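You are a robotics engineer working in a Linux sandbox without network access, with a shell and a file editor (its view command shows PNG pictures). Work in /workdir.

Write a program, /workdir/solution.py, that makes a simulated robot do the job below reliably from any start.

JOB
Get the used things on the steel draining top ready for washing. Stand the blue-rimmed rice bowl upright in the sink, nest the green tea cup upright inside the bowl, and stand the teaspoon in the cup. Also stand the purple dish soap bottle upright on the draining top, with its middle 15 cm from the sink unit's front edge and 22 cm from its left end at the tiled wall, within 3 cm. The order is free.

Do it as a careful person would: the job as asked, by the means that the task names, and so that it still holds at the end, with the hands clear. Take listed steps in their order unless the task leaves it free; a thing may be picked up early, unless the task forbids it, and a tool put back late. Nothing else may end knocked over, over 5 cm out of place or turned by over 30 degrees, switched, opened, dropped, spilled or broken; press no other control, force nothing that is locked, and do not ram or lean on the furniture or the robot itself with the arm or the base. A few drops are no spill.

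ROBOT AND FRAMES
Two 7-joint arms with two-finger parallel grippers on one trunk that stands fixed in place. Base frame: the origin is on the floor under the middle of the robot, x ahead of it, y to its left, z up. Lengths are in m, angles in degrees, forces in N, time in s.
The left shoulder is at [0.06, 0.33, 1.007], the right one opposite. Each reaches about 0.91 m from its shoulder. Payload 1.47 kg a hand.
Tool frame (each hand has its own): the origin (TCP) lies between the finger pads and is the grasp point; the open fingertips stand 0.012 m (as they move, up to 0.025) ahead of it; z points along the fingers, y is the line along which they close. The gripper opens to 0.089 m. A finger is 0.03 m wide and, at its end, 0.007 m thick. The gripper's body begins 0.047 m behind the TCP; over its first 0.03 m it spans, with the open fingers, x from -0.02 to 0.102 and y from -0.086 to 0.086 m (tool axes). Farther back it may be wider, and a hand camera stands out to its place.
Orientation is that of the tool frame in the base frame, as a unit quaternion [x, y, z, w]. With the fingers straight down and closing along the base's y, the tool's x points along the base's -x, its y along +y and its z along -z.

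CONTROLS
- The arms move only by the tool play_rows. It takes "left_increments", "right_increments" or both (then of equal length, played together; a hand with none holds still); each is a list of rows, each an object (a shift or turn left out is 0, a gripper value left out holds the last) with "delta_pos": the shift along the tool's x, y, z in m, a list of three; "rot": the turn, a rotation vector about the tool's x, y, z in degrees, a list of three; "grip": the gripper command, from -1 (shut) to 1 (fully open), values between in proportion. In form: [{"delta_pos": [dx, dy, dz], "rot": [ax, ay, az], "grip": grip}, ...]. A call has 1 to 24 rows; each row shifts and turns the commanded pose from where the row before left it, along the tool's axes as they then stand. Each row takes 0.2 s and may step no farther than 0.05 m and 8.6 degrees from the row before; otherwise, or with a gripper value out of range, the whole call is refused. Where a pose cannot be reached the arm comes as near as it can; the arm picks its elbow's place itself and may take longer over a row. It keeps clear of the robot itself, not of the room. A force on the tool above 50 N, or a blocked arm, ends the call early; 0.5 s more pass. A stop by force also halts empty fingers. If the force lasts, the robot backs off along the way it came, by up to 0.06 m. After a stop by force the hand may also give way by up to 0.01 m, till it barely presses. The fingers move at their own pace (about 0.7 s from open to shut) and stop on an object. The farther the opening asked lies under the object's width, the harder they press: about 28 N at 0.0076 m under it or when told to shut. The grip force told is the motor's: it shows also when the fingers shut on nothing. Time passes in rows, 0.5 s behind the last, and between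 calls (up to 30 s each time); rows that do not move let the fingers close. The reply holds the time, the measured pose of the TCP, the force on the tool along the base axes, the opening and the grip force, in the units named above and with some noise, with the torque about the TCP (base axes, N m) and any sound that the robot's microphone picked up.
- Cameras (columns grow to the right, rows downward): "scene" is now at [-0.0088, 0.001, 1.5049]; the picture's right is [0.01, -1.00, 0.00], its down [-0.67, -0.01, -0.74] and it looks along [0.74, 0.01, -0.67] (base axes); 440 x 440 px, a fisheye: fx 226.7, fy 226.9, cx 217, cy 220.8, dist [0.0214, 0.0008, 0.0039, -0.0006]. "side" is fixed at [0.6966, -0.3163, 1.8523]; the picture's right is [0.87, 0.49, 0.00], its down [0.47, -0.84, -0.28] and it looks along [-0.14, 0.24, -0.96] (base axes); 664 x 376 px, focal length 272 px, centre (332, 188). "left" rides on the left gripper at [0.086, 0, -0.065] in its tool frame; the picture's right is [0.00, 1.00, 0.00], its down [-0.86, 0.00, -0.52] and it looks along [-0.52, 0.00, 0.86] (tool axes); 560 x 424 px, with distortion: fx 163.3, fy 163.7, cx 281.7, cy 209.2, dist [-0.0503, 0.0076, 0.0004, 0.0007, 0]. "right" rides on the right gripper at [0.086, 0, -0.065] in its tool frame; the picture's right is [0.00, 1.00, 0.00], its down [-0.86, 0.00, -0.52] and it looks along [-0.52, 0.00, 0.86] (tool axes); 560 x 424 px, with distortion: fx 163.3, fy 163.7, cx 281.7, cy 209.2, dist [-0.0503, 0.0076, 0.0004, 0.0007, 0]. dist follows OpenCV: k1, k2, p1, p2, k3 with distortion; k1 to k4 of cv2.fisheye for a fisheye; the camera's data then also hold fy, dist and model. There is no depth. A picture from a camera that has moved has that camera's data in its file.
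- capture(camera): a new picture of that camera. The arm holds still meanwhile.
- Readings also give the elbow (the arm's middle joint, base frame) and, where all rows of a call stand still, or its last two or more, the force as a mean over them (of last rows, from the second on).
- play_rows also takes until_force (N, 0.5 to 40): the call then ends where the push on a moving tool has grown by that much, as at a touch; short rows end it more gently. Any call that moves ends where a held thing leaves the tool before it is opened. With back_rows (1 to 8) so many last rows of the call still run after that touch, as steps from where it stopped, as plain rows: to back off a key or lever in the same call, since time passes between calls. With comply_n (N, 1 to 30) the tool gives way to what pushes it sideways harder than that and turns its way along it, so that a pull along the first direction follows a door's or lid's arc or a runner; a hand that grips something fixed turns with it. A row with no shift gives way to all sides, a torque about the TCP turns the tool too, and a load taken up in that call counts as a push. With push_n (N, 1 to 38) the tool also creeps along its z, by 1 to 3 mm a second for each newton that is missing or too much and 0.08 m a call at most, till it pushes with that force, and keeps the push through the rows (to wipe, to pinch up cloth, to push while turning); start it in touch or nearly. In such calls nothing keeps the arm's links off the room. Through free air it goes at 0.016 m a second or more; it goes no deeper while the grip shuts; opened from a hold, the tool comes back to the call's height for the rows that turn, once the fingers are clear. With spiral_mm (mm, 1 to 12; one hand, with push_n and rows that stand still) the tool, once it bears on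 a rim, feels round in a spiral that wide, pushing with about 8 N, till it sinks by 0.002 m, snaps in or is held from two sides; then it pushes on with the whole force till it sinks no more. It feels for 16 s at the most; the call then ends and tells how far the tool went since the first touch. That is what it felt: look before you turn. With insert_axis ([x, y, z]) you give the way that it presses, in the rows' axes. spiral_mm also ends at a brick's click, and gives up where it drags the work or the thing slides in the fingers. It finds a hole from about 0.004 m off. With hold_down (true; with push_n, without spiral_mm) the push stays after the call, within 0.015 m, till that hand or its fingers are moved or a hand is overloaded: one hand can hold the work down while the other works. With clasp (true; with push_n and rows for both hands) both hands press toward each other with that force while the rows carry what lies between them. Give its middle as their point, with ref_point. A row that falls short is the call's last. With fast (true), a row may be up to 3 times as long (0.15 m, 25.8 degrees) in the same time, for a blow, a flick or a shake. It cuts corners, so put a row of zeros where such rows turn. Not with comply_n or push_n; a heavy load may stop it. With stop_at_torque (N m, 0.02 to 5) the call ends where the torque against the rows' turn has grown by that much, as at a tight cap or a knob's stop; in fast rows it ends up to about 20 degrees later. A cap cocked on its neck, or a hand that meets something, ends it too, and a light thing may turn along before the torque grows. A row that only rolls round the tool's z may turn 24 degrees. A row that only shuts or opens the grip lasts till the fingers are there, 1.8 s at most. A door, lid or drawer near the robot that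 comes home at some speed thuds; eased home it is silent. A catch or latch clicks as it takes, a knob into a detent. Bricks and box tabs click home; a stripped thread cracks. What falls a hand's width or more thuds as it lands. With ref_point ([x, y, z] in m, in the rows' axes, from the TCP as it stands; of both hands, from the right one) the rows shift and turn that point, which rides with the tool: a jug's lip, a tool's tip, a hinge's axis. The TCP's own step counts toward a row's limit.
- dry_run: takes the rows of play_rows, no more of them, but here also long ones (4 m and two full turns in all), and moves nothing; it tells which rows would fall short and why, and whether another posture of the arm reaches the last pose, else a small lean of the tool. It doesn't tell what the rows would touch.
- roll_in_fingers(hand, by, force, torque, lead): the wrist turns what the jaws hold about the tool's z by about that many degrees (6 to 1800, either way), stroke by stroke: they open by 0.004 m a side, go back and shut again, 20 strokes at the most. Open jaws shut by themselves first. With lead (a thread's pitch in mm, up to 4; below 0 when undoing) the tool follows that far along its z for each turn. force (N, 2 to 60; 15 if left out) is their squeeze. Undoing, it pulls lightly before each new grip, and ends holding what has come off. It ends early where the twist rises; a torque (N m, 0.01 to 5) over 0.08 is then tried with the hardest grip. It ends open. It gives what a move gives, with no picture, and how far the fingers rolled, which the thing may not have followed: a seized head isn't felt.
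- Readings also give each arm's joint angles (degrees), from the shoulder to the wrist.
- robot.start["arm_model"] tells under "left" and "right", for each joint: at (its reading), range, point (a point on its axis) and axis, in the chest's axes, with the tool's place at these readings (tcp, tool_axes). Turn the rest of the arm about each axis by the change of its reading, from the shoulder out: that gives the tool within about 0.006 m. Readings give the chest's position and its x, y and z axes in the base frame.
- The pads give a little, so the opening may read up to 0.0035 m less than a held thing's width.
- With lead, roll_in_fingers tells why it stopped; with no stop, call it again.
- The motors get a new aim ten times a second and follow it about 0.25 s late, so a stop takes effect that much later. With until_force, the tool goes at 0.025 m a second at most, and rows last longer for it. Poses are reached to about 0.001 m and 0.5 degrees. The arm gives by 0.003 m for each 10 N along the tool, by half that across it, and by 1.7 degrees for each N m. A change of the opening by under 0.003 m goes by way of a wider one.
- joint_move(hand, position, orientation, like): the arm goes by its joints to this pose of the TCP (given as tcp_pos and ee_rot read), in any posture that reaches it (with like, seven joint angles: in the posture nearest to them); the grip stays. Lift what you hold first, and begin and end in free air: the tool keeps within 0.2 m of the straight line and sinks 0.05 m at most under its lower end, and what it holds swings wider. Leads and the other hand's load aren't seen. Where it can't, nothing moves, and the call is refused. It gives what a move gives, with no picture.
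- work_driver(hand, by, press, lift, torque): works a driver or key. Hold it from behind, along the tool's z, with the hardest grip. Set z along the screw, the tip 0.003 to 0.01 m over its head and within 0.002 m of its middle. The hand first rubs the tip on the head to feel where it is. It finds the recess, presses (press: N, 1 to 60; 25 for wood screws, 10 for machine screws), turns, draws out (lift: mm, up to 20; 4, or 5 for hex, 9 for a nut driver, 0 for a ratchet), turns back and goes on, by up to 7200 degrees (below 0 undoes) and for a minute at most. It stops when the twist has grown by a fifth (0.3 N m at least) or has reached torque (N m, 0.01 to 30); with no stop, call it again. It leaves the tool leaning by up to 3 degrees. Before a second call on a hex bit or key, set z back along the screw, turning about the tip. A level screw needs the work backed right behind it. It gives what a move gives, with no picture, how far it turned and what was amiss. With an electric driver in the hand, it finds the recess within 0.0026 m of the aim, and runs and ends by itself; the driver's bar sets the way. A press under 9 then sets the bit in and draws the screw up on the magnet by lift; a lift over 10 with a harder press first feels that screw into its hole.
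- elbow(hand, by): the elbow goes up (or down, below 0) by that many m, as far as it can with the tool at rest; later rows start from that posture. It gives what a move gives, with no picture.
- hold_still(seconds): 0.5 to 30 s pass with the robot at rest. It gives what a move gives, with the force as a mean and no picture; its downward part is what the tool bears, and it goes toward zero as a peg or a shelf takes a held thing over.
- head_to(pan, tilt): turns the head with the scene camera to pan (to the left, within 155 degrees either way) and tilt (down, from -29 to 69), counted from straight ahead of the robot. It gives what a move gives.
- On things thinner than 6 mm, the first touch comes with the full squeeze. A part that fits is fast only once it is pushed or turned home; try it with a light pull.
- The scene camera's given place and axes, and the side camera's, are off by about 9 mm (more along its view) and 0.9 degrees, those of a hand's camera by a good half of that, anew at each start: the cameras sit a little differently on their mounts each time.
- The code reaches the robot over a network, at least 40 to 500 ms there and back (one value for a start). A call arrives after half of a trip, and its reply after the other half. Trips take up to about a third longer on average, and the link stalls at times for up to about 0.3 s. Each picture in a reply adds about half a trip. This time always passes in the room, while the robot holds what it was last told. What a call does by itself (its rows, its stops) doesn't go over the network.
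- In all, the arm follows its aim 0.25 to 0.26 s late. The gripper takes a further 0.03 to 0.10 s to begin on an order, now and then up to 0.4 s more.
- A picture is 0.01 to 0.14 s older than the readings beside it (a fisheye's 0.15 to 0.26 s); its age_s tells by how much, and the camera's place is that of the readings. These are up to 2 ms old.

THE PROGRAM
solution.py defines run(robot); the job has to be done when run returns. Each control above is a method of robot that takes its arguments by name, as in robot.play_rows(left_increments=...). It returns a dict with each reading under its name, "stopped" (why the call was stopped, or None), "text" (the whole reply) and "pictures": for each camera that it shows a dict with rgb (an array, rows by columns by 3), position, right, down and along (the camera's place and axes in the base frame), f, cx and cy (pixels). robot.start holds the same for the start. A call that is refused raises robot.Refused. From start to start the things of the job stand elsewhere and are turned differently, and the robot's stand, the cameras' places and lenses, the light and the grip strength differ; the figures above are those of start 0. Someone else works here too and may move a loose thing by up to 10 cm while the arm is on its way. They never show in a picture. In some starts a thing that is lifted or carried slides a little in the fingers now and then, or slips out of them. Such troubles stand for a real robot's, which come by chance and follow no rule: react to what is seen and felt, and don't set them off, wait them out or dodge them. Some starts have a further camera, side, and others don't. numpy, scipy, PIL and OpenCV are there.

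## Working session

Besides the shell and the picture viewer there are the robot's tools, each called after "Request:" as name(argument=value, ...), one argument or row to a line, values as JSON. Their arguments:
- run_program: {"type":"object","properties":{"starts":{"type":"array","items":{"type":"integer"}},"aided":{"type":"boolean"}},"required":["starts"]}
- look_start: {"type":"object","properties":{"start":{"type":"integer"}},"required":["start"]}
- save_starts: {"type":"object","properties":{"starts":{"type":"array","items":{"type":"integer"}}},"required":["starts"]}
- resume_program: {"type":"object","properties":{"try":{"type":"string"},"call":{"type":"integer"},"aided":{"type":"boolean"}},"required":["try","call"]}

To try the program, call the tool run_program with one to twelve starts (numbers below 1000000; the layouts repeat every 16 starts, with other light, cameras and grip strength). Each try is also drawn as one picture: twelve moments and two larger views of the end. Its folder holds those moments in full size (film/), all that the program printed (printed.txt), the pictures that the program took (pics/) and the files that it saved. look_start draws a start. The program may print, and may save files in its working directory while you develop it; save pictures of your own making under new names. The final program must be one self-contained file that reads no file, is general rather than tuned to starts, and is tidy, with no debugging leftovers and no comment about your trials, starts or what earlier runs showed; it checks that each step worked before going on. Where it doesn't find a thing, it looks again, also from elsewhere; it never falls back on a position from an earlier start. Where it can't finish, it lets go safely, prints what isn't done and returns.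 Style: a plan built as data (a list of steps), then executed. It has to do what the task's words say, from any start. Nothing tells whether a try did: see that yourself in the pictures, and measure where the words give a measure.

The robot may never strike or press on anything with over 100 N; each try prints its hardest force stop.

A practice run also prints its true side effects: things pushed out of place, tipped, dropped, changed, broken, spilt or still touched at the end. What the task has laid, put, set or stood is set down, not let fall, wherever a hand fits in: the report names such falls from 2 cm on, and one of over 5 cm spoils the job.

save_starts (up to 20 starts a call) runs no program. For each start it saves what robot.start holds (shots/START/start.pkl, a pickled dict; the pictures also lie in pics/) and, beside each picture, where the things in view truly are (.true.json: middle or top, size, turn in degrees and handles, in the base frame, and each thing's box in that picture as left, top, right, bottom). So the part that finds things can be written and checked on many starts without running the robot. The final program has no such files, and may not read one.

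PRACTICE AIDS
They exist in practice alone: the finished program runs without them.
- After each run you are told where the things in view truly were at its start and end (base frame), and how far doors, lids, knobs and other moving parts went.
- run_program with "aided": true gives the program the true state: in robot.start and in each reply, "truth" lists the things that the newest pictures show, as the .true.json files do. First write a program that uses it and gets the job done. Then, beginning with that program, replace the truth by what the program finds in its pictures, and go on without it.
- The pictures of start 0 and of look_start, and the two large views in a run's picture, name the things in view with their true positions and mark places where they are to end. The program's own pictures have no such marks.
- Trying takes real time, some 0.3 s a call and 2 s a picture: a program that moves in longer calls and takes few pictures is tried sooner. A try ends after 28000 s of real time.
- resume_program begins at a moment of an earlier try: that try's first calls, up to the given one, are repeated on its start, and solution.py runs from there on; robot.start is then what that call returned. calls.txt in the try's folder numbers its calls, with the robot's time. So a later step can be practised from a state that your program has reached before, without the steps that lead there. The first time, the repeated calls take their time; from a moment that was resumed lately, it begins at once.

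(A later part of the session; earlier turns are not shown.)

```bash
cd /workdir; ls; wc -l src/*.py; md5sum final_v13.py solution.py; cat src/10_geometry.py src/20_room.py
```

```text
__pycache__
cal6.pkl
caps.txt
carve.py
carve2.py
dev.py
exp
final.sh
final_v13.py
hullview.py
kin.py
mk.sh
pics
runs
shots
show.sh
solution.py
src
src_v10
src_v11
src_v12
src_v13
src_v8
src_v9
start0
tools.py
  147 src/10_geometry.py
   57 src/20_room.py
  111 src/25_things.py
  127 src/30_arm.py
  108 src/40_view.py
  297 src/45_finding.py
  283 src/50_motion.py
  236 src/60_world.py
  325 src/70_handling.py
  222 src/80_plan.py
 1913 total
f8046f946c82c2c04de2f959a168565f  final_v13.py
fc7381079d8193a90ff024f8631d8c64  solution.py
"""Stack the used bowl, cup and spoon in the sink and stand the soap on the draining top.

Lengths are in metres. Poses are 4 x 4 matrices in the base frame, often many of them stacked.
"""
import copy
import itertools
from collections import namedtuple

import cv2
import numpy as np
from scipy import ndimage
from scipy.optimize import least_squares
from scipy.spatial.transform import Rotation


class Trouble(Exception):
    """Something did not go as planned; the step may be tried again."""


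class Moved(Trouble):
    """A thing is not where it was when the move was planned."""


class NoRoute(Trouble):
    """A held thing cannot be carried where it should go."""


class Refusal(Trouble):
    """The robot has refused a call, and nothing has moved."""


# ---------------------------------------------------------------- geometry

AHEAD, LEFT, UP = np.eye(3)


def unit(v):
    return v / np.linalg.norm(v, axis=-1, keepdims=True)


def pose(rotation=np.eye(3), position=np.zeros(3)):
    rotation, position = np.asarray(rotation, float), np.asarray(position, float)
    out = np.zeros(np.broadcast_shapes(rotation.shape[:-2], position.shape[:-1]) + (4, 4))
    out[..., :3, :3], out[..., :3, 3], out[..., 3, 3] = rotation, position, 1.0
    return out


def shift(vector):
    return pose(position=vector)


def turn(axis, degrees):
    """Pose that turns about an axis through the origin."""
    vector = np.radians(np.asarray(degrees, float))[..., None] * axis
    return pose(Rotation.from_rotvec(vector).as_matrix())


def nudge(values):
    """Pose from a shift and a rotation vector in degrees."""
    return pose(Rotation.from_rotvec(values[..., 3:], degrees=True).as_matrix(), values[..., :3])


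def inverse(frame):
    return np.linalg.inv(frame)


def carry(frame, points):
    """Points of one frame in its parent's axes; a stack of frames gives a stack of point lists."""
    origin = frame[:3, 3] if frame.ndim == 2 else frame[..., None, :3, 3]
    return np.asarray(points, float) @ np.swapaxes(frame[..., :3, :3], -1, -2) + origin


def difference(start, end):
    """Shift and rotation vector, in base axes, that lead from start to end."""
    rotation = end[..., :3, :3] @ np.swapaxes(start[..., :3, :3], -1, -2)
    return end[..., :3, 3] - start[..., :3, 3], Rotation.from_matrix(rotation).as_rotvec()


def apart(start, end):
    """Distance and angle in degrees between poses."""
    move, spin = difference(start, end)
    return np.linalg.norm(move, axis=-1), np.degrees(np.linalg.norm(spin, axis=-1))


def blend(start, end, share):
    move, spin = difference(start, end)
    return pose(Rotation.from_rotvec(spin * share).as_matrix() @ start[..., :3, :3],
                start[..., :3, 3] + move * share)


def tilt_of(frame):
    return np.degrees(np.arccos(np.clip(frame[..., 2, 2], -1, 1)))


def heading_of(vector):
    return np.degrees(np.arctan2(vector[1], vector[0]))


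def tool_attitude(heading, lean, roll=0.0):
    """Fingers down with the camera toward heading, then leant toward the camera and rolled.

    With a lean above 0 the fingers point toward the heading and the camera is on top.
    """
    return turn(UP, heading) @ turn(AHEAD, roll) @ turn(LEFT, -np.asarray(lean)) @ turn(AHEAD, 180)


def combinations(*choices):
    """Every combination of the choices, as one array per choice."""
    return np.array(list(itertools.product(*choices)), float).T


def circle(radius, height, count=48):
    angle = np.linspace(0, 2 * np.pi, count, endpoint=False)
    return np.stack([radius * np.cos(angle), radius * np.sin(angle), np.full(count, height)], 1)


def rounded(points, half):
    """A ring of points pulled apart into a rectangle with round corners."""
    return points + np.sign(np.round(points, 9)) * [*half, 0]


def corners_of(xs, ys, zs):
    return combinations(xs, ys, zs).T


def box_distance(points, low, high):
    outside = np.maximum(np.asarray(low) - points, points - np.asarray(high))
    return np.linalg.norm(np.maximum(outside, 0), axis=-1) + np.minimum(outside.max(-1), 0)


def cylinder_distance(points, start, end, radius):
    start, end = np.asarray(start, float), np.asarray(end, float)
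    offset = points - (start + end) / 2
    along = offset @ unit(end - start)
    side = np.sqrt(np.maximum((offset ** 2).sum(-1) - along ** 2, 0)) - radius
    cap = np.abs(along) - np.linalg.norm(end - start) / 2
    return np.hypot(np.maximum(side, 0), np.maximum(cap, 0)) + np.minimum(np.maximum(side, cap), 0)


def shell_distance(points, profile, half):
    """Distance from a wall, twice half thick, turned about z from a profile of radii and heights."""
    flat = np.stack([np.hypot(points[..., 0], points[..., 1]), points[..., 2]], -1)[..., None, :] - profile[:-1]
    along = np.diff(profile, axis=0)
    share = np.clip((flat * along).sum(-1) / (along ** 2).sum(-1), 0, 1)
    return np.linalg.norm(flat - share[..., None] * along, axis=-1).min(-1) - half


# ---------------------------------------------------------------- the sink unit and its fittings
# Unit frame: origin on the floor under the middle of the front edge, x to the back, y to the left.

TOP, SINK_FLOOR = 0.80, 0.64
LEFT_END, RIGHT_END, DEPTH = 0.494, -0.5, 0.55
SINK_MIDDLE, SINK_HALF = np.array([0.245, -0.146]), np.array([0.198, 0.294])
SINK_CORNER, SINK_TAPER = 0.10, 0.035
DRAIN, DRAIN_RADIUS = np.array([0.291, -0.147, 0.635]), 0.0842
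LID, LID_RADIUS = np.array([0.403, 0.418, TOP]), 0.073
FITTING_BOXES = [
    ((0.485, -0.5, 0.7), (0.6, 0.5, 0.89)),         # back ledge
    ((0.415, -0.05, 1.005), (0.6, 0.245, 1.40)),    # water heater
    ((0.385, 0.015, 1.055), (0.42, 0.085, 1.13)),   # its dial
    ((0.43, 0.09, 0.87), (0.6, 0.5, 1.04)),         # gas hose and cocks
    ((0.465, -0.23, 0.90), (0.6, 0.09, 1.07)),      # tap and water valve
    ((0.13, -0.5, 1.085), (0.21, -0.445, 1.31)),    # sponge on its hook
    ((0.28, 0.26, 1.28), (0.6, 0.45, 1.60)),        # cloths on their rail
    ((0.07, 0.435, 1.415), (0.125, 0.5, 1.50)),     # empty hook
]
FITTING_CYLINDERS = [
    ((0.44, 0.115, 0.95), (0.385, 0.075, 1.005), 0.02),     # outlet hose
    ((0.395, 0.09, 0.997), (0.355, -0.005, 1.044), 0.022),
    ((0.36, 0.01, 1.042), (0.33, -0.115, 1.036), 0.022),
    ((0.329, -0.115, 1.04), (0.329, -0.115, 0.893), 0.033),  # its head and lever
    ((0.48, -0.175, 0.922), (0.375, -0.293, 0.91), 0.026),  # spout
    (LID, LID + 0.028 * UP, LID_RADIUS),
]
ROBOT_BOXES = [((-0.25, -0.46, 0.0), (0.2, 0.46, 0.745))]
ROBOT_CYLINDERS = [((-0.1, 0, 0.7), (-0.1, 0, 1.45), 0.1), ((-0.05, 0, 1.38), (-0.05, 0, 1.65), 0.11)]


def inside_sink(points):
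    """How far points of the unit frame lie inside the sink's side walls; below 0 outside."""
    narrowing = SINK_TAPER * np.clip((TOP - points[..., 2]) / (TOP - SINK_FLOOR), 0, 1)
    corner = np.abs(points[..., :2] - SINK_MIDDLE) - SINK_HALF + SINK_CORNER
    outside = np.linalg.norm(np.maximum(corner, 0), axis=-1) + np.minimum(corner.max(-1), 0)
    return SINK_CORNER - outside - narrowing


def surface_distance(points):
    """Distance of unit-frame points from the top and the sink's floor and sides."""
    height = points[..., 2] - TOP
    free = np.maximum(inside_sink(points), -points[..., 0])
    beside = np.where(free > 0, np.hypot(free, np.maximum(height, 0)), np.maximum(height, free))
    return np.minimum(beside, points[..., 2] - SINK_FLOOR)


def fitting_distance(points):
    """Distance of unit-frame points from the walls and all that is fixed to them."""
    nearest = np.minimum(np.minimum(LEFT_END - points[..., 1], points[..., 1] - RIGHT_END), DEPTH - points[..., 0])
    for box in FITTING_BOXES:
        nearest = np.minimum(nearest, box_distance(points, *box))
    for cylinder in FITTING_CYLINDERS:
        nearest = np.minimum(nearest, cylinder_distance(points, *cylinder))
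    return nearest
```

```bash
cd /workdir; cat src/25_things.py src/30_arm.py
```

```text
# ---------------------------------------------------------------- the things of the job
# A thing's frame has its origin under its middle and z up as it normally stands or lies.

FINGER_MARGIN = 0.003       # room to keep round the fingers and what they hold

# How a coloured thing shows: the points that its outline runs round, and how its colour runs from
# inside that outline to outside it.
Look = namedtuple("Look", "hull profile")
RIM, EDGE = (-0.6, 1, -0.4), (1, 0, -1)

# The play of a thing in the fingers, by the kind of its sides: along and about the level line in the
# pads, the line across them, and the steepest line in them.
ROUND, STRAIGHT = (0.008, 0.002, 0.008, 3, 10, 6), (0.003, 0.001, 0.008, 0, 4, 3)


class Thing:
    """What a thing looks like, what room it takes, how it can rest, and where it was last seen.

    Its colour is the weights of red, green and blue that bring it out; it has a look from above and one from elsewhere.
    """

    def __init__(self, name, parts, balls, rests, colour=None, looks=None, play=None, axis=UP):
        self.name, self.parts, self.rests = name, parts, rests
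        self.colour, self.looks, self.play = colour, looks, play
        self.spheres = np.array([(*centre, radius, FINGER_MARGIN) for ring, radius in balls for centre in ring])
        self.middle = (self.spheres[:, :3].min(0) + self.spheres[:, :3].max(0)) / 2
        self.ends = self.middle + np.outer((-0.5, 0.5), axis) * np.ptp(self.spheres[:, :3] @ axis)
        self.pose, self.doubt = None, np.inf

    @property
    def centre(self):
        return carry(self.pose, self.middle)

    @property
    def lies_flat(self):
        return np.ptp(carry(self.pose, self.ends)[:, 2]) < 0.02

    def look(self, in_camera):
        """How it shows at this pose in a camera's frame."""
        from_above = unit(carry(in_camera, self.ends[1])) @ in_camera[:3, 2] < -0.3
        return self.looks[0 if from_above else 1]

    def stray(self, place):
        """How far its ends would lie, at that pose, from where they were last seen."""
        return np.linalg.norm(carry(place, self.ends) - carry(self.pose, self.ends), axis=1).max()

    def rest_near(self, place):
        """The way of resting that is most like that pose."""
        return max(self.rests, key=lambda rest: rest[2, :3] @ place[2, :3])

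    def distance(self, points):
        local = carry(inverse(self.pose), points)
        return np.min([measure(local, *sizes) for measure, *sizes in self.parts], axis=0)

    def lowest(self, places):
        """Height of its lowest point at each of these poses."""
        return (carry(places, self.spheres[:, :3])[..., 2] - self.spheres[:, 3]).min(-1)

    def carried(self, in_hand):
        """Its spheres in the tool frame."""
        return np.column_stack([carry(in_hand, self.spheres[:, :3]), self.spheres[:, 3:]])


def dish(name, colour, outside, floor, lying, side=None):
    """An open round dish with a coloured rim, from its outer profile of radii and heights."""
    wall = np.vstack([(0, floor - 0.002), (outside[1][0] - 0.004, floor - 0.002), np.subtract(outside[2:], (0.002, 0))])
    balls = [(circle(radius - 0.004, max(height - 0.003, 0.005), 12), 0.004) for radius, height in outside[::2]]
    rim = Look(circle(wall[-1, 0], wall[-1, 1] - 0.0005), RIM)
    return Thing(name, [(shell_distance, wall, 0.002)], balls, [np.eye(4), lying], colour, [rim, side or rim], ROUND)


BOWL_FLOOR, CUP_FLOOR = 0.008, 0.008
BOWL_RIM, CUP_RIM = (0.0578, 0.06), (0.0328, 0.078)
BODY_HEIGHT, BOTTLE_HALF, CAP_RADIUS, SPOUT_RADIUS = 0.148, (0.029, 0.02), 0.013, 0.0055
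SPOON_TIP, SCOOP_MIDDLE = np.array([0.066, 0, 0.007]), 0.0455


def rice_bowl():
    outside = [(0.023, 0.005), (0.0374, 0.018), (0.0435, 0.03), (0.051, 0.045), BOWL_RIM]
    return dish("bowl", (-5, 0, 5), outside, BOWL_FLOOR, shift(0.061 * UP) @ turn(AHEAD, 180))


def tea_cup():
    outside = [(0.0246, 0.004), (0.0268, 0.012), (0.030, 0.04), (0.0315, 0.058), CUP_RIM]
    side = Look(np.vstack([circle(*ring, 24) for ring in ((0.023, 0), (0.029, 0.012), (0.031, CUP_RIM[1]))]), EDGE)
    return dish("cup", (-6, 12, -6), outside, CUP_FLOOR, shift(0.029 * UP) @ turn(AHEAD, 88), side)


def soap_bottle():
    x, y = BOTTLE_HALF
    parts = [(box_distance, (-x, -y, 0), (x, y, 0.15)), (cylinder_distance, 0.15 * UP, 0.17 * UP, CAP_RADIUS),
             (cylinder_distance, 0.17 * UP, 0.189 * UP, SPOUT_RADIUS)]
    balls = [(corners_of((-0.022, 0.022), (-0.013, 0.013), np.linspace(0.008, 0.143, 6)), 0.007),
             (np.outer((0.011, 0.16, 0.18), UP), 0.011)]
    hull = np.vstack([rounded(circle(radius, height, 20), (0.016, 0.0074))
                      for radius, inset in ((0.0065, 0), (0.01, 0.002), (0.012, 0.007))
                      for height in (0.006 + inset, BODY_HEIGHT - inset)])
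    rests = [np.eye(4), shift(y * UP) @ turn(AHEAD, 90), shift(x * UP) @ turn(LEFT, 90)]
    return Thing("bottle", parts, balls, rests, (2, -4, 2), [Look(hull, EDGE)] * 2, STRAIGHT)


def teaspoon():
    parts = [(box_distance, (-0.063, -0.005, 0), (-0.01, 0.005, 0.004)),
             (box_distance, (-0.01, -0.003, 0), (0.024, 0.003, 0.007)),
             (box_distance, (0.024, -0.013, 0), (0.066, 0.013, 0.008))]
    balls = [(np.linspace((-0.06, 0, 0.004), (0.02, 0, 0.005), 9), 0.003),
             ([(0.045, -0.009, 0.005), (0.045, 0.009, 0.005), (0.056, -0.005, 0.005), (0.056, 0.005, 0.005),
               (0.033, 0, 0.005), (0.062, 0, 0.005)], 0.003)]
    return Thing("spoon", parts, balls, [np.eye(4)], axis=AHEAD)


# ---------------------------------------------------------------- model of an arm

OPEN = 0.089
# Spheres round the right arm with all joints at 0: link, centre from the shoulder, radius.
LINK_SPHERES = [
    (2, (0, 0, .10), .055), (2, (0, 0, .17), .05), (2, (.03, 0, .24), .05),
    (2, (.0525, .02, .293), .055), (2, (.0525, -.03, .293), .055),
    (3, (.0525, -.08, .293), .055), (3, (.015, -.08, .338), .055), (3, (-.025, -.075, .385), .055),
    (3, (-.025, -.035, .39), .052), (3, (-.025, 0, .395), .052), (3, (-.025, 0, .445), .05),
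    (3, (-.025, 0, .49), .05), (4, (-.025, -.04, .54), .042), (4, (-.025, -.06, .585), .042),
    (4, (-.025, -.058, .6355), .05), (5, (-.025, -.02, .6355), .046), (5, (-.025, .018, .6355), .047),
    (5, (-.065, .01, .64), .046), (5, (-.101, 0, .643), .05), (5, (-.101, 0, .685), .044),
    (5, (-.101, 0, .72), .05),
]
UPPER_ARM, WRIST_ON = slice(0, 5), slice(14, None)
LINK_MARGIN, WRIST_MARGIN, HAND_MARGIN, SELF_MARGIN = 0.018, 0.012, 0.007, 0.03     # when a move is planned
LEAST_GAP = 0.003                                                                   # when it is made
JOINT_MARGIN = np.radians(7)
ELBOW_BEND = np.radians([30, 172])
SEED_RANGE = np.radians([[-70, -45, -40, 50, -130, 0, -170], [90, 50, 100, 150, 130, 140, 170]])
EASY_POSTURE, EASY_RANGE = np.radians([[0, -5, 25, 105, 0, 80, 0], [55, 45, 55, 60, 80, 70, 200]])


def finger_pivot(opening):
    """Where a finger hinges (tool y and z) at this opening; its tip lies 0.061 farther along z."""
    side = opening / 2 + 0.026
    return side, -0.091 + np.sqrt(0.055 ** 2 - (side - 0.035) ** 2)


def fingertip_reach(opening):
    return finger_pivot(opening)[1] + 0.061


def hand_spheres(opening):
    """Rows of x, y, z, radius and margin round the gripper, in the tool frame."""
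    side, depth = finger_pivot(opening)
    knuckle = np.arctan2(depth + 0.091, side - 0.035) - np.radians(22)
    pad = opening / 2
    body = [(0, .016, -.122, .043), (0, .025, -.09, .034), (0, .03, -.067, .024),
            (0, .035 + .048 * np.cos(knuckle), -.091 + .048 * np.sin(knuckle), .012)]
    finger = [(0, side, depth, .011), (0, pad + .016, depth + .016, .013)]
    for x in (-1, 1):
        finger += [(x * .008, pad + .008, depth + .028, .009), (x * .0095, pad + .005, depth + .043, .007),
                   (x * .0115, pad + .0035, depth + .0575, .0042)]
    half = [row + (HAND_MARGIN,) for row in body] + [row + (FINGER_MARGIN,) for row in finger]
    camera = [(0, 0, -.067, .024), (.055, 0, -.10, .024), (.086, 0, -.07, .027)]
    return np.vstack([half, np.multiply(half, [1, -1, 1, 1, 1]), [row + (HAND_MARGIN,) for row in camera]])


def awkwardness(joints):
    """How far postures are from an easy one, and how near to a straight wrist."""
    return 0.12 * (((joints - EASY_POSTURE) / EASY_RANGE) ** 2).sum(-1) + 0.4 * np.exp(-(joints[..., 5] / 0.3) ** 2)


class Kinematics:
    """Forward and inverse kinematics of one arm, for many postures (radians) at once."""

    def __init__(self, model, chest, mirrored):
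        self.points = carry(chest, model["point"])
        self.axes = unit(np.array(model["axis"])) @ chest[:3, :3].T
        self.tool = chest @ pose(np.transpose(model["tool_axes"]), model["tcp"])
        self.limits = np.radians(model["range"])
        self.limits[3] = ELBOW_BEND
        straight = self.links(-np.radians([model["at"]]))[0]
        self.points = np.array([carry(link, point) for link, point in zip(straight, self.points)])
        self.axes = np.einsum("jab,jb->ja", straight[:, :3, :3], self.axes)
        self.tool = straight[6] @ self.tool
        self.sphere_links = [link for link, _, _ in LINK_SPHERES]
        centres = np.array([centre for _, centre, _ in LINK_SPHERES]) * [1, -1 if mirrored else 1, 1]
        self.sphere_centres = self.points[1] + centres @ chest[:3, :3].T
        self.sphere_sizes = np.array([(radius, LINK_MARGIN if link < 4 else WRIST_MARGIN)
                                      for link, _, radius in LINK_SPHERES])
        self.flange = np.hstack([carry(inverse(self.tool), self.sphere_centres), self.sphere_sizes])[-3:]

    def links(self, joints):
        frames, frame = [], np.eye(4)
        for axis, point, angle in zip(self.axes, self.points, joints.T):
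            cross = np.cross(np.eye(3), axis)
            rotation = (np.eye(3) + np.sin(angle)[:, None, None] * cross
                        + (1 - np.cos(angle))[:, None, None] * (cross @ cross))
            frame = frame @ pose(rotation, point - rotation @ point)
            frames.append(frame)
        return np.stack(frames, 1)

    def forward(self, joints):
        return self.links(joints)[:, 6] @ self.tool

    def approach(self, joints, targets, damping=1e-5, longest=0.6):
        """One least-motion step toward the targets, the way the arm itself follows a row."""
        links = self.links(joints)
        tools = links[:, 6] @ self.tool
        axes = np.einsum("njab,jb->nja", links[..., :3, :3], self.axes)
        points = np.einsum("njab,jb->nja", links[..., :3, :3], self.points) + links[..., :3, 3]
        rates = np.concatenate([np.cross(axes, tools[:, None, :3, 3] - points), axes], -1)
        wanted = np.concatenate(difference(tools, targets), -1)[..., None]
        step = (rates @ np.linalg.solve(np.swapaxes(rates, 1, 2) @ rates + damping * np.eye(6), wanted))[..., 0]
        return joints + step * np.minimum(1, longest / (np.abs(step).max(1, keepdims=True) + 1e-9))

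    def reaches(self, joints, targets):
        distance, angle = apart(self.forward(joints), targets)
        return (distance < 0.002) & (angle < 1)

    def postures(self, targets, tries, random):
        """Several postures for each target: the targets' indices and the joints."""
        index = np.repeat(np.arange(len(targets)), tries)
        joints = random.uniform(*SEED_RANGE, (len(index), 7))
        for damping in [1e-2] * 7 + [1e-4] * 7:
            joints = (self.approach(joints, targets[index], damping) + np.pi) % (2 * np.pi) - np.pi
        good = self.reaches(joints, targets[index]) & (self.joint_slack(joints) > 0)
        return index[good], joints[good]

    def joint_slack(self, joints):
        """Room to the joints' ends, scaled to compare with clearances."""
        room = np.minimum(joints - self.limits[:, 0], self.limits[:, 1] - joints).min(-1)
        return 0.15 * (room - JOINT_MARGIN)

    def spheres(self, joints, tool_spheres):
        """Centres (postures x spheres x 3), radii and margins of the arm and what rides on it."""
        links = self.links(joints)
        own = links[:, self.sphere_links]
        arm = np.einsum("nsab,sb->nsa", own[..., :3, :3], self.sphere_centres) + own[..., :3, 3]
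        tools = links[:, 6] @ self.tool
        hand = tool_spheres[:, :3] @ np.swapaxes(tools[:, :3, :3], 1, 2) + tools[:, None, :3, 3]
        sizes = np.vstack([self.sphere_sizes, tool_spheres[:, 3:]])
        return np.concatenate([arm, hand], 1), sizes[:, 0], sizes[:, 1]
```

```bash
cd /workdir; cat src/40_view.py src/45_finding.py
```

```text
# ---------------------------------------------------------------- pictures

CAMERA_MOUNT = shift([0.086, 0, -0.065]) @ turn(LEFT, -31.1) @ turn(UP, 90)


class View:
    """One picture, split into brightness and tint, and the place it was taken from."""

    def __init__(self, picture, arm=None):
        self.arm, self.fisheye = arm, picture.get("model") == "fisheye"
        self.focal, self.dist = picture["f"], np.array(picture["dist"], float)
        self.lens = np.array([[self.focal, 0, picture["cx"]], [0, picture["fy"], picture["cy"]], [0, 0, 1]])
        axes = np.transpose([picture["right"], picture["down"], picture["along"]])
        self.given = pose(Rotation.from_matrix(axes).as_matrix(), picture["position"])
        rgb = picture["rgb"].astype(np.float32)
        grey = rgb.mean(-1, keepdims=True)
        plain = (grey[..., 0] > 45) & (grey[..., 0] < 200)
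        rgb /= np.median((rgb / (grey + 1))[plain], axis=0)
        grey = rgb.mean(-1, keepdims=True)
        self.brightness = np.log(grey[..., 0] + 15)
        self.detail = self.brightness - cv2.GaussianBlur(self.brightness, None, 3.5)
        self.tint = cv2.GaussianBlur((rgb - grey) / (grey + 30), None, 0.5)
        self.warmth = self.tint @ np.float32([1.2, 0, -1.2])
        self.size = np.array(grey.shape[1::-1])
        self.hidden = np.zeros(grey.shape[:2], np.uint8)
        if arm:
            self.tool, self.opening = self.given @ inverse(CAMERA_MOUNT), arm.reading("opening")
            self.hide(carry(self.tool, hand_shape(self.opening)))

    @property
    def place(self):
        """The camera's pose, with what has been learnt of how it sits on its mount."""
        return self.given @ self.arm.camera_error if self.arm else self.given

    def project(self, points):
        """Pixels of base-frame points; those behind the camera fall far outside."""
        x, y, z = np.moveaxis(carry(inverse(self.place), points), -1, 0)
        k = self.dist
        if self.fisheye:
            angle = np.arctan2(np.hypot(x, y), z)
            scale = angle * np.polyval([*k[::-1], 1], angle ** 2) / (np.hypot(x, y) + 1e-9)
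            x, y = x * scale, y * scale
        else:
            depth = np.maximum(z, np.hypot(x, y) / 3 + 1e-9)
            x, y = x / depth, y / depth
            square = x * x + y * y
            scale = np.polyval([k[4], k[1], k[0], 1], square) + 2 * (k[2] * y + k[3] * x)
            x, y = x * scale + k[3] * square, y * scale + k[2] * square
        return np.stack([x, y], -1) * np.diag(self.lens)[:2] + self.lens[:2, 2]

    def rays(self, pixels):
        """Unit directions, in the camera's axes, of pixels."""
        pixels = np.asarray(pixels, float).reshape(-1, 1, 2)
        if self.fisheye:
            flat = cv2.fisheye.undistortPoints(pixels, self.lens, self.dist)
        else:
            flat = cv2.undistortPointsIter(pixels, self.lens, self.dist, None, None, (cv2.TERM_CRITERIA_COUNT, 25, 0))
        return unit(np.column_stack([flat[:, 0], np.ones(len(flat))]))

    def hide(self, solids):
        """Leave out what convex solids, each given by its corners, cover in the picture."""
        self.hidden = self.hidden.copy()
        for corners in solids:
            if carry(inverse(self.place), corners)[:, 2].max() > 0:
                hull = cv2.convexHull(np.rint(self.project(corners)).astype(np.int32))
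                cv2.fillConvexPoly(self.hidden, hull, 1)
                cv2.polylines(self.hidden, [hull], True, 1, 5)
        return self

    def sample(self, layer, pixels, outside=np.nan):
        where = np.moveaxis(pixels[..., ::-1], -1, 0)
        return ndimage.map_coordinates(layer, where, order=1, cval=outside, output=np.float32)

    def read(self, layer, points):
        """A layer's values at base-frame points; NaN where the picture does not show them."""
        pixels = self.project(points)
        return np.where(self.shows(pixels), self.sample(layer, pixels), np.nan)

    def shows(self, pixels):
        """Which pixels lie well inside the picture and are not hidden."""
        inside = ((pixels > 2) & (pixels < self.size - 3)).all(-1)
        return inside & (self.sample(self.hidden, pixels, 1) == 0)

    def coloured(self, colour):
        """A layer that is about 1 or more where the picture has this colour, and 0 where it is grey."""
        return np.maximum(self.tint @ np.float32(colour), -0.3)

    def meets_level(self, ray, height):
        """Where a ray of the camera crosses a height."""
        direction = self.place[:3, :3] @ ray
        return self.place[:3, 3] + direction * (height - self.place[2, 3]) / min(direction[2], -0.02)


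def hand_shape(opening):
    """The parts of the gripper that its camera sees, as the corners of convex solids in the tool frame."""
    side, depth = finger_pivot(opening)
    pad = opening / 2

    def joined(near, far):
        return np.vstack([corners_of((-x, x), ys, (z,)) for x, ys, z in (near, far)])

    half = np.array([joined((.016, (pad, pad + .013), depth + .03), (.016, (pad, pad + .007), depth + .061)),
                     joined((.016, (pad + .004, side + .012), depth), (.016, (pad, pad + .013), depth + .03)),
                     joined((.016, (.01, .06), -.07), (.016, (pad + .004, side + .012), depth)),
                     joined((.04, (0, .06), -.085), (.021, (0, .045), -.046))])
    return np.concatenate([half, half * [1, -1, 1]])


# ---------------------------------------------------------------- finding by edges

PITCH = 0.002           # of the grids on which a level is searched
LEAST_TINT = 0.3        # how strong a colour must be to count
PIXEL_WEIGHT = 0.3      # of one point of an outline, whose errors are not its own alone


def best_of(score, poses):
    """The pose that scores highest, and its score."""
    scores = np.concatenate([score(poses[first:first + 2000]) for first in range(0, len(poses), 2000)])
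    return poses[np.argmax(scores)], scores.max()


def around(start, steps, reach=1):
    """A grid of poses about the start: steps along and about its axes, so many to either side."""
    reach = np.broadcast_to(reach, 6) * (np.asarray(steps) > 0)
    return start @ nudge(combinations(*[np.arange(-n, n + 1) for n in reach]).T * steps)


def climb(score, start, steps, rounds=3):
    """Improve a pose in ever smaller steps; tells it and its score."""
    for k in range(3 * rounds):
        start, value = best_of(score, around(start, np.divide(steps, 2 ** (k // 3))))
    return start, value


def flattened(view, layer, corner, shape, height):
    """A layer of the picture as it lies on a level grid."""
    return view.read(layer, carry(corner, np.dstack([*np.indices(shape) * PITCH, np.full(shape, height)])))


def summits(scores, most):
    """Rows and columns of the highest peaks."""
    cells = np.argwhere((scores == ndimage.maximum_filter(scores, 7)) & (scores > 0))
    return cells[np.argsort(-scores[tuple(cells.T)])[:most]]


def contrast(view, layer, poses, high, low, full):
    """For each pose, how much higher a layer is at some of its points than at their partners: -1 to 1."""
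    gap = view.read(layer, carry(poses, high)) - view.read(layer, carry(poses, low))
    return np.nan_to_num(np.tanh(gap / full)).mean(-1)


# A fingertip's outline from its pad's front middle: both ends of an edge, and the way out across it.
FINGER_EDGES = [
    ((.015, .0075, -.036), (.015, .0074, -.019), (0, 1, 0)), ((.015, .0066, -.014), (.015, .0067, -.003), (0, 1, 0)),
    ((.014, .0055, -.0013), (.014, .002, -.0013), (0, 0, 1)), ((.011, 0, -.001), (-.013, 0, -.001), (0, -1, 0)),
    ((-.015, -.0001, -.004), (-.015, -.0003, -.034), (0, -1, 0)),
]


def camera_error(views):
    """How a hand's camera sits off its mount, from where its pictures show the dark fingertips."""
    edge = np.vstack([np.linspace(start, end, 6) for start, end, _ in FINGER_EDGES])
    out = np.repeat([way for _, _, way in FINGER_EDGES], 6, axis=0)

    def score(errors, gap):
        total = 0
        for view in views:
            tip = edge + [0, view.opening / 2, fingertip_reach(view.opening)]
            tools = view.place @ inverse(CAMERA_MOUNT @ errors)
            grey = np.exp(view.brightness)
            outer, inner = (view.sample(grey, view.project(carry(tools, np.vstack([side, side * [1, -1, 1]]))))
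                            for side in (tip + gap * out, tip - gap * out))
            total += np.nan_to_num(np.tanh((outer - inner) / 40)).mean(-1)
        return total / len(views)

    rough, _ = best_of(lambda errors: score(errors, 0.002), around(np.eye(4), [0.002] * 3 + [0] * 3, 8))
    return climb(lambda errors: score(errors, 0.0008), rough, [0.0008] * 3 + [0, 0, 0.4])[0]


def unit_score(views, poses, gap):
    """How well the pictures show the warm-tinted sink and sealing strips, the dark drain and the front edge there."""
    inner, outer = (rounded(circle(0.111 + side, TOP, 40), (0.0956, 0.189)) + [*SINK_MIDDLE, 0] for side in (-gap, gap))
    strips = corners_of(np.linspace(0.03, 0.3, 8), (LEFT_END + 0.001, RIGHT_END + 0.001), [TOP])
    beside = strips - np.sign(strips) * (0.005 + gap) * LEFT
    floor, drain = (circle(DRAIN_RADIUS + side, 0, 20) + DRAIN for side in (gap, -gap))
    edge, before = (corners_of([side], np.linspace(-0.45, 0.45, 24), [TOP]) for side in (gap, -gap))
    features = [(0.35, "warmth", inner, outer, 0.06), (0.15, "warmth", strips, beside, 0.08),
                (0.25, "brightness", floor, drain, 0.5), (0.25, "brightness", edge, before, 0.4)]
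    return sum(weight * contrast(view, getattr(view, layer), poses, *feature)
               for weight, layer, *feature in features for view in views) / len(views)


def find_unit(views, near=None):
    """The sink unit's pose and how sure that is."""
    if near is None:
        grid = around(shift(0.35 * AHEAD), [0.02, 0.02, 0, 0, 0, 3], [11, 6, 0, 0, 0, 3])
        near, _ = best_of(lambda poses: unit_score(views, poses, 0.016), grid)
    grid = around(near, [0.005, 0.005, 0, 0, 0, 1], [6, 5, 0, 0, 0, 3])
    near, _ = best_of(lambda poses: unit_score(views, poses, 0.007), grid)
    return climb(lambda poses: unit_score(views, poses, 0.005), near, [0.002, 0.002, 0, 0, 0, 0.4], 2)


def spoon_outline():
    """Points round the spoon and their outward normals, in five parts: sides of handle and scoop, and ends."""
    def scoop(angle):
        return np.column_stack([SCOOP_MIDDLE + 0.021 * np.cos(angle), 0.014 * np.sin(angle), 0.0075 + 0 * angle,
                                unit(np.column_stack([2 * np.cos(angle), 3 * np.sin(angle), 0 * angle]))])

    handle = np.linspace((-0.06, 0.005, 0.0014, *LEFT), (0.017, 0.0024, 0.0056, *LEFT), 12)
    end = np.linspace((-0.0635, -0.003, 0.001, *-AHEAD), (-0.0635, 0.003, 0.001, *-AHEAD), 4)
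    sides = [part * np.tile([1, side, 1], 2)
             for part in (handle, scoop(np.linspace(0.7, 2.55, 12))) for side in (1, -1)]
    return np.hsplit(np.vstack(sides + [scoop(np.linspace(-0.55, 0.55, 8)), end]), 2)


SPOON_EDGE, SPOON_OUT = spoon_outline()


def edge_agreement(view, layer, points, outward, along):
    """How clearly a layer falls outward across an edge at these points: -1 to 1, NaN where hidden."""
    pixels = view.project(points)
    tangent = unit(view.project(points + 0.001 * along) - pixels + 1e-9)
    normal = tangent[..., ::-1] * [1, -1]
    normal *= np.sign(((view.project(points + 0.001 * outward) - pixels) * normal).sum(-1, keepdims=True))
    gap = 0.8 + 0.0007 * view.focal / np.linalg.norm(points - view.place[:3, 3], axis=-1, keepdims=True)
    fall, drift = (view.sample(layer, pixels - gap * way) - view.sample(layer, pixels + gap * way)
                   for way in (normal, tangent))
    clearness = np.maximum(fall ** 2 - drift ** 2, 0) / (fall ** 2 + drift ** 2 + 0.05 ** 2)
    return np.where(view.shows(pixels), np.sign(fall) * clearness, np.nan)


def spoon_edges(view, poses):
    """For each pose and point of the spoon's outline, how clear an edge the picture shows there: 0 to 1."""
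    outward = SPOON_OUT @ np.swapaxes(poses[:, :3, :3], 1, 2)
    along = np.cross(poses[:, None, :3, 2], outward)
    agreement = edge_agreement(view, view.detail, carry(poses, SPOON_EDGE), outward, along)
    return np.maximum(agreement, -0.5 * agreement)


def mean_shown(values, least):
    """The mean of what is not hidden; with fewer than the least number of values, the missing count as 0."""
    return np.nansum(values, -1) / np.maximum(np.isfinite(values).sum(-1), least)


def spoon_score(view, poses):
    """For each pose, how well the picture shows every part of the spoon there: 0 to 1."""
    parts = mean_shown(spoon_edges(view, poses).reshape(len(poses), 5, -1), 8)
    return np.maximum(parts, 0.02).prod(-1) ** 0.2


def spoon_in_fingers(view, start):
    """The held spoon's pose, which may have slid or swung from the start, and how well the picture shows it."""
    pads = view.tool @ shift((fingertip_reach(view.opening) - 0.004) * UP)

    def score(frames):
        distance, angle = apart(pads, frames)
        return mean_shown(spoon_edges(view, frames @ inverse(pads) @ start), 30) - 5 * distance - angle / 150

    rough, _ = best_of(score, around(pads, [0.002, 0.0015, 0.002, 0, 2, 0], [6, 1, 4, 0, 14, 0]))
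    found, value = climb(score, rough, [0.001, 0.001, 0.001, 1, 1, 1], 2)
    return found @ inverse(pads) @ start, value


def standing_spoon(view, cup):
    """The spoon's likeliest pose leaning in the cup, by its pale handle, and how well the picture shows that."""
    turned, out, aside, width = combinations(range(0, 360, 3), np.arange(-4, 3) * 0.004, (-0.008, 0, 0.008), (1, 0.5))
    tips = np.column_stack([out, aside, 0 * out + CUP_FLOOR])
    down = unit(tips - [CUP_RIM[0] - 0.005, 0, CUP_RIM[1]])
    side = unit(np.cross(UP, down))
    poses = cup @ turn(UP, turned) @ pose(np.stack([down, side, np.cross(down, side)], -1), tips) @ shift(-SPOON_TIP)
    handle = carry(poses, SPOON_EDGE[:9] * [1, 0, 1])
    along = poses[:, None, :3, 0]
    across = np.cross(along, unit(handle - view.place[:3, 3]))
    paleness = view.brightness - 3 * np.abs(view.warmth)
    sides = [edge_agreement(view, paleness, handle + way * width[:, None, None] * SPOON_EDGE[:9, 1:2], way, along)
             for way in (unit(across), -unit(across))]
    scores = np.nan_to_num(np.minimum(*sides)).mean(-1) * (np.linalg.norm(across[:, 4], axis=-1) > 0.25)
    return poses[np.argmax(scores)], scores.max()


def lying_spoons(view, corner, free):
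    """Likely poses of the spoon lying on a level: free marks the cells of a grid where it may."""
    flat = flattened(view, view.detail, corner, free.shape, 0.005)
    slope = np.nan_to_num(np.gradient(flat, axis=0) + 1j * np.gradient(flat, axis=1))
    slope /= np.hypot(np.abs(slope), 0.03)
    layers = np.float32([slope.real, slope.imag, (slope ** 2).real, (slope ** 2).imag])
    half, yaws, scores = int(0.07 / PITCH), np.arange(0, 360, 6), []
    for frame in turn(UP, yaws):
        rows, columns = np.rint(carry(frame, SPOON_EDGE)[:, :2] / PITCH).astype(int).T + half
        out = carry(frame, SPOON_OUT) @ [1, 1j, 0]
        kernels = np.zeros((4, 2 * half + 1, 2 * half + 1), np.float32)
        kernels[:, rows, columns] = -out.real / 2, -out.imag / 2, (out ** 2).real, (out ** 2).imag
        scores.append(sum(cv2.filter2D(layer, -1, kernel) for layer, kernel in zip(layers, kernels)) * free)
    yaw = yaws[np.argmax(scores, axis=0)]
    return [corner @ shift([row * PITCH, column * PITCH, 0]) @ turn(UP, yaw[row, column])
            for row, column in summits(np.max(scores, axis=0), 8)]


# ---------------------------------------------------------------- finding by colour

def silhouette(points):
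    """Corner rays of the cone from the origin round the points, and the outward normal before each."""
    rays = unit(points)
    middle = unit(rays.mean(0))
    right = unit(np.cross(middle, [0.3, 0.9, 0.1]))
    flat = rays @ np.transpose([right, np.cross(middle, right)]) / np.maximum(rays @ middle, 0.02)[:, None]
    corners = rays[cv2.convexHull(flat.astype(np.float32), returnPoints=False)[:, 0]]
    normals = unit(np.cross(corners, np.roll(corners, 1, 0)) + 1e-15)
    return corners, normals * -np.sign(normals @ middle)[:, None]


def outline_matches(view, thing, place, reach):
    """Rays to the thing's real outline within reach (pixels) of where it would run there, and the share so met."""
    in_camera = inverse(view.place) @ place
    look = thing.look(in_camera)
    hull = carry(in_camera, look.hull)
    corners, normals = silhouette(hull)
    before = np.roll(corners, 1, 0)
    lengths = np.linalg.norm(corners - before, axis=1)
    marks = np.linspace(0, lengths.sum(), 80, endpoint=False)
    side = np.searchsorted(np.cumsum(lengths), marks, side="right")
    share = (np.cumsum(lengths)[side] - marks) / lengths[side]
    rays = unit(corners[side] + (before - corners)[side] * share[:, None])
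    millimetre = 0.001 * view.focal / np.linalg.norm(hull.mean(0))
    gap, reach = int(4 + 3 * millimetre), int(2 * (reach + 0.7 * millimetre))
    steps = np.arange(-reach - 2 * gap, reach + 2 * gap + 1)
    probes = rays[:, None] + normals[side, None] * steps[:, None] / (2 * view.focal)
    values = view.read(view.coloured(thing.colour), carry(view.place, probes))
    values = ndimage.convolve1d(values, np.hanning(gap // 2 * 2 + 1) / (gap // 2), axis=1)
    response = sum(weight * np.roll(values, k * gap, 1) for k, weight in zip((1, 0, -1), look.profile))
    peaks = (response > np.maximum(np.roll(response, 1, 1), np.roll(response, -1, 1))) & (response > LEAST_TINT)
    merit = np.where(peaks & (np.abs(steps) <= reach), response * (1 - 0.4 * np.abs(steps) / reach), 0)
    met = np.flatnonzero(merit.max(1) > 0)
    shown = np.isfinite(response[:, len(steps) // 2]).sum()
    return unit(probes[met, merit.argmax(1)[met]]), min(len(met) / max(shown, 32), 1)


def fit_outline(view, thing, start, freedom, pivot=None, gates=(12, 5, 2.5)):
    """Fit the thing to its coloured outline; tells its pose and the share of the outline that matches.

    freedom is how far it may well lie off along and about the axes of pivot (the base's, at its middle).
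    """
    pivot = shift(carry(start, thing.middle)) if pivot is None else pivot
    spread = np.diag(freedom)[np.asarray(freedom) > 0]
    values, to_camera, in_pivot = np.zeros(len(spread)), inverse(view.place), inverse(pivot) @ start

    def placed(values):
        return pivot @ nudge(values @ spread) @ in_pivot

    def misfit(values, rays, look):
        normals = silhouette(carry(to_camera @ placed(values), look.hull))[1]
        return np.concatenate([(rays @ normals.T).max(1) * view.focal * PIXEL_WEIGHT, values])

    for gate in gates:
        rays, _ = outline_matches(view, thing, placed(values), gate)
        if len(rays) < 12:
            return start, 0.0
        values = least_squares(misfit, values + 1e-3, args=(rays, thing.look(to_camera @ placed(values))),
                               loss="soft_l1", f_scale=gate / 20, diff_step=1e-3, max_nfev=10).x
    return placed(values), outline_matches(view, thing, placed(values), 1)[1]


def coloured_in_fingers(view, thing, start):
    """The held thing's pose, which may have slid down or swung from the start, and how well the picture shows it."""
    across = view.tool[:3, 1]
    level = unit(np.cross(across, UP))
    pads, fits = pose(np.transpose([level, across, np.cross(level, across)]), view.tool[:3, 3]), []
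    for slide, swing in itertools.product((0, 0.012), (0, -15, 15)):
        guess = pads @ shift(-slide * UP) @ turn(LEFT, swing) @ inverse(pads) @ start
        found, match = fit_outline(view, thing, guess, thing.play, pads)
        fits.append((found, match - 4 * slide - np.arccos(min(found[:3, 2] @ start[:3, 2], 1))))
        if fits[-1][1] > 0.85:
            break
    return max(fits, key=lambda fit: fit[1])


def standing_dishes(view, dish, corner, free):
    """Likely poses of the dish upright on a level: free marks the cells of a grid where it may stand."""
    radius, _, height = dish.looks[0].hull[0]
    flat = np.tanh(np.nan_to_num(flattened(view, view.coloured(dish.colour), corner, free.shape, height)))
    half = int(radius / PITCH) + 5
    off_rim = np.hypot(*(np.indices((2 * half + 1,) * 2) - half)) - radius / PITCH
    kernel = (1 - (off_rim / 1.5) ** 2) * np.exp(-(off_rim / 1.5) ** 2 / 2)
    scores = cv2.filter2D(flat, -1, kernel) * free
    return [corner @ shift([row * PITCH, column * PITCH, 0]) for row, column in summits(scores, 2)]


def cap_foremost(view, bottle):
    """A lying bottle's pose or that end for end, whichever has its cap where the picture shows one."""
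    poses = np.array([bottle, bottle @ shift(BODY_HEIGHT * UP) @ turn(bottle[2, :3], 180)])
    heights = np.linspace(0.153, 0.186, 12)
    cap, along = carry(poses, np.outer(heights, UP)), poses[:, None, :3, 2]
    across = unit(np.cross(along, cap - view.place[:3, 3]))
    radii = np.where(heights < 0.17, CAP_RADIUS, SPOUT_RADIUS)[:, None]
    edges = np.hstack([edge_agreement(view, view.detail, cap + way * radii, way, along) for way in (across, -across)])
    return poses[np.argmax(np.nan_to_num(np.maximum(edges, -0.5 * edges), nan=0.15).mean(-1))]


def patch_middles(view, colour):
    """Rays to the middles of the largest patches of a colour."""
    mask = cv2.morphologyEx(np.uint8(view.coloured(colour) > 2 * LEAST_TINT), cv2.MORPH_CLOSE, np.ones((7, 7)))
    _, _, sizes, middles = cv2.connectedComponentsWithStats(mask * (view.hidden == 0))
    return [view.rays(middles[k])[0] for k in 1 + np.argsort(-sizes[1:, -1])[:2] if sizes[k, -1] > 60]
```

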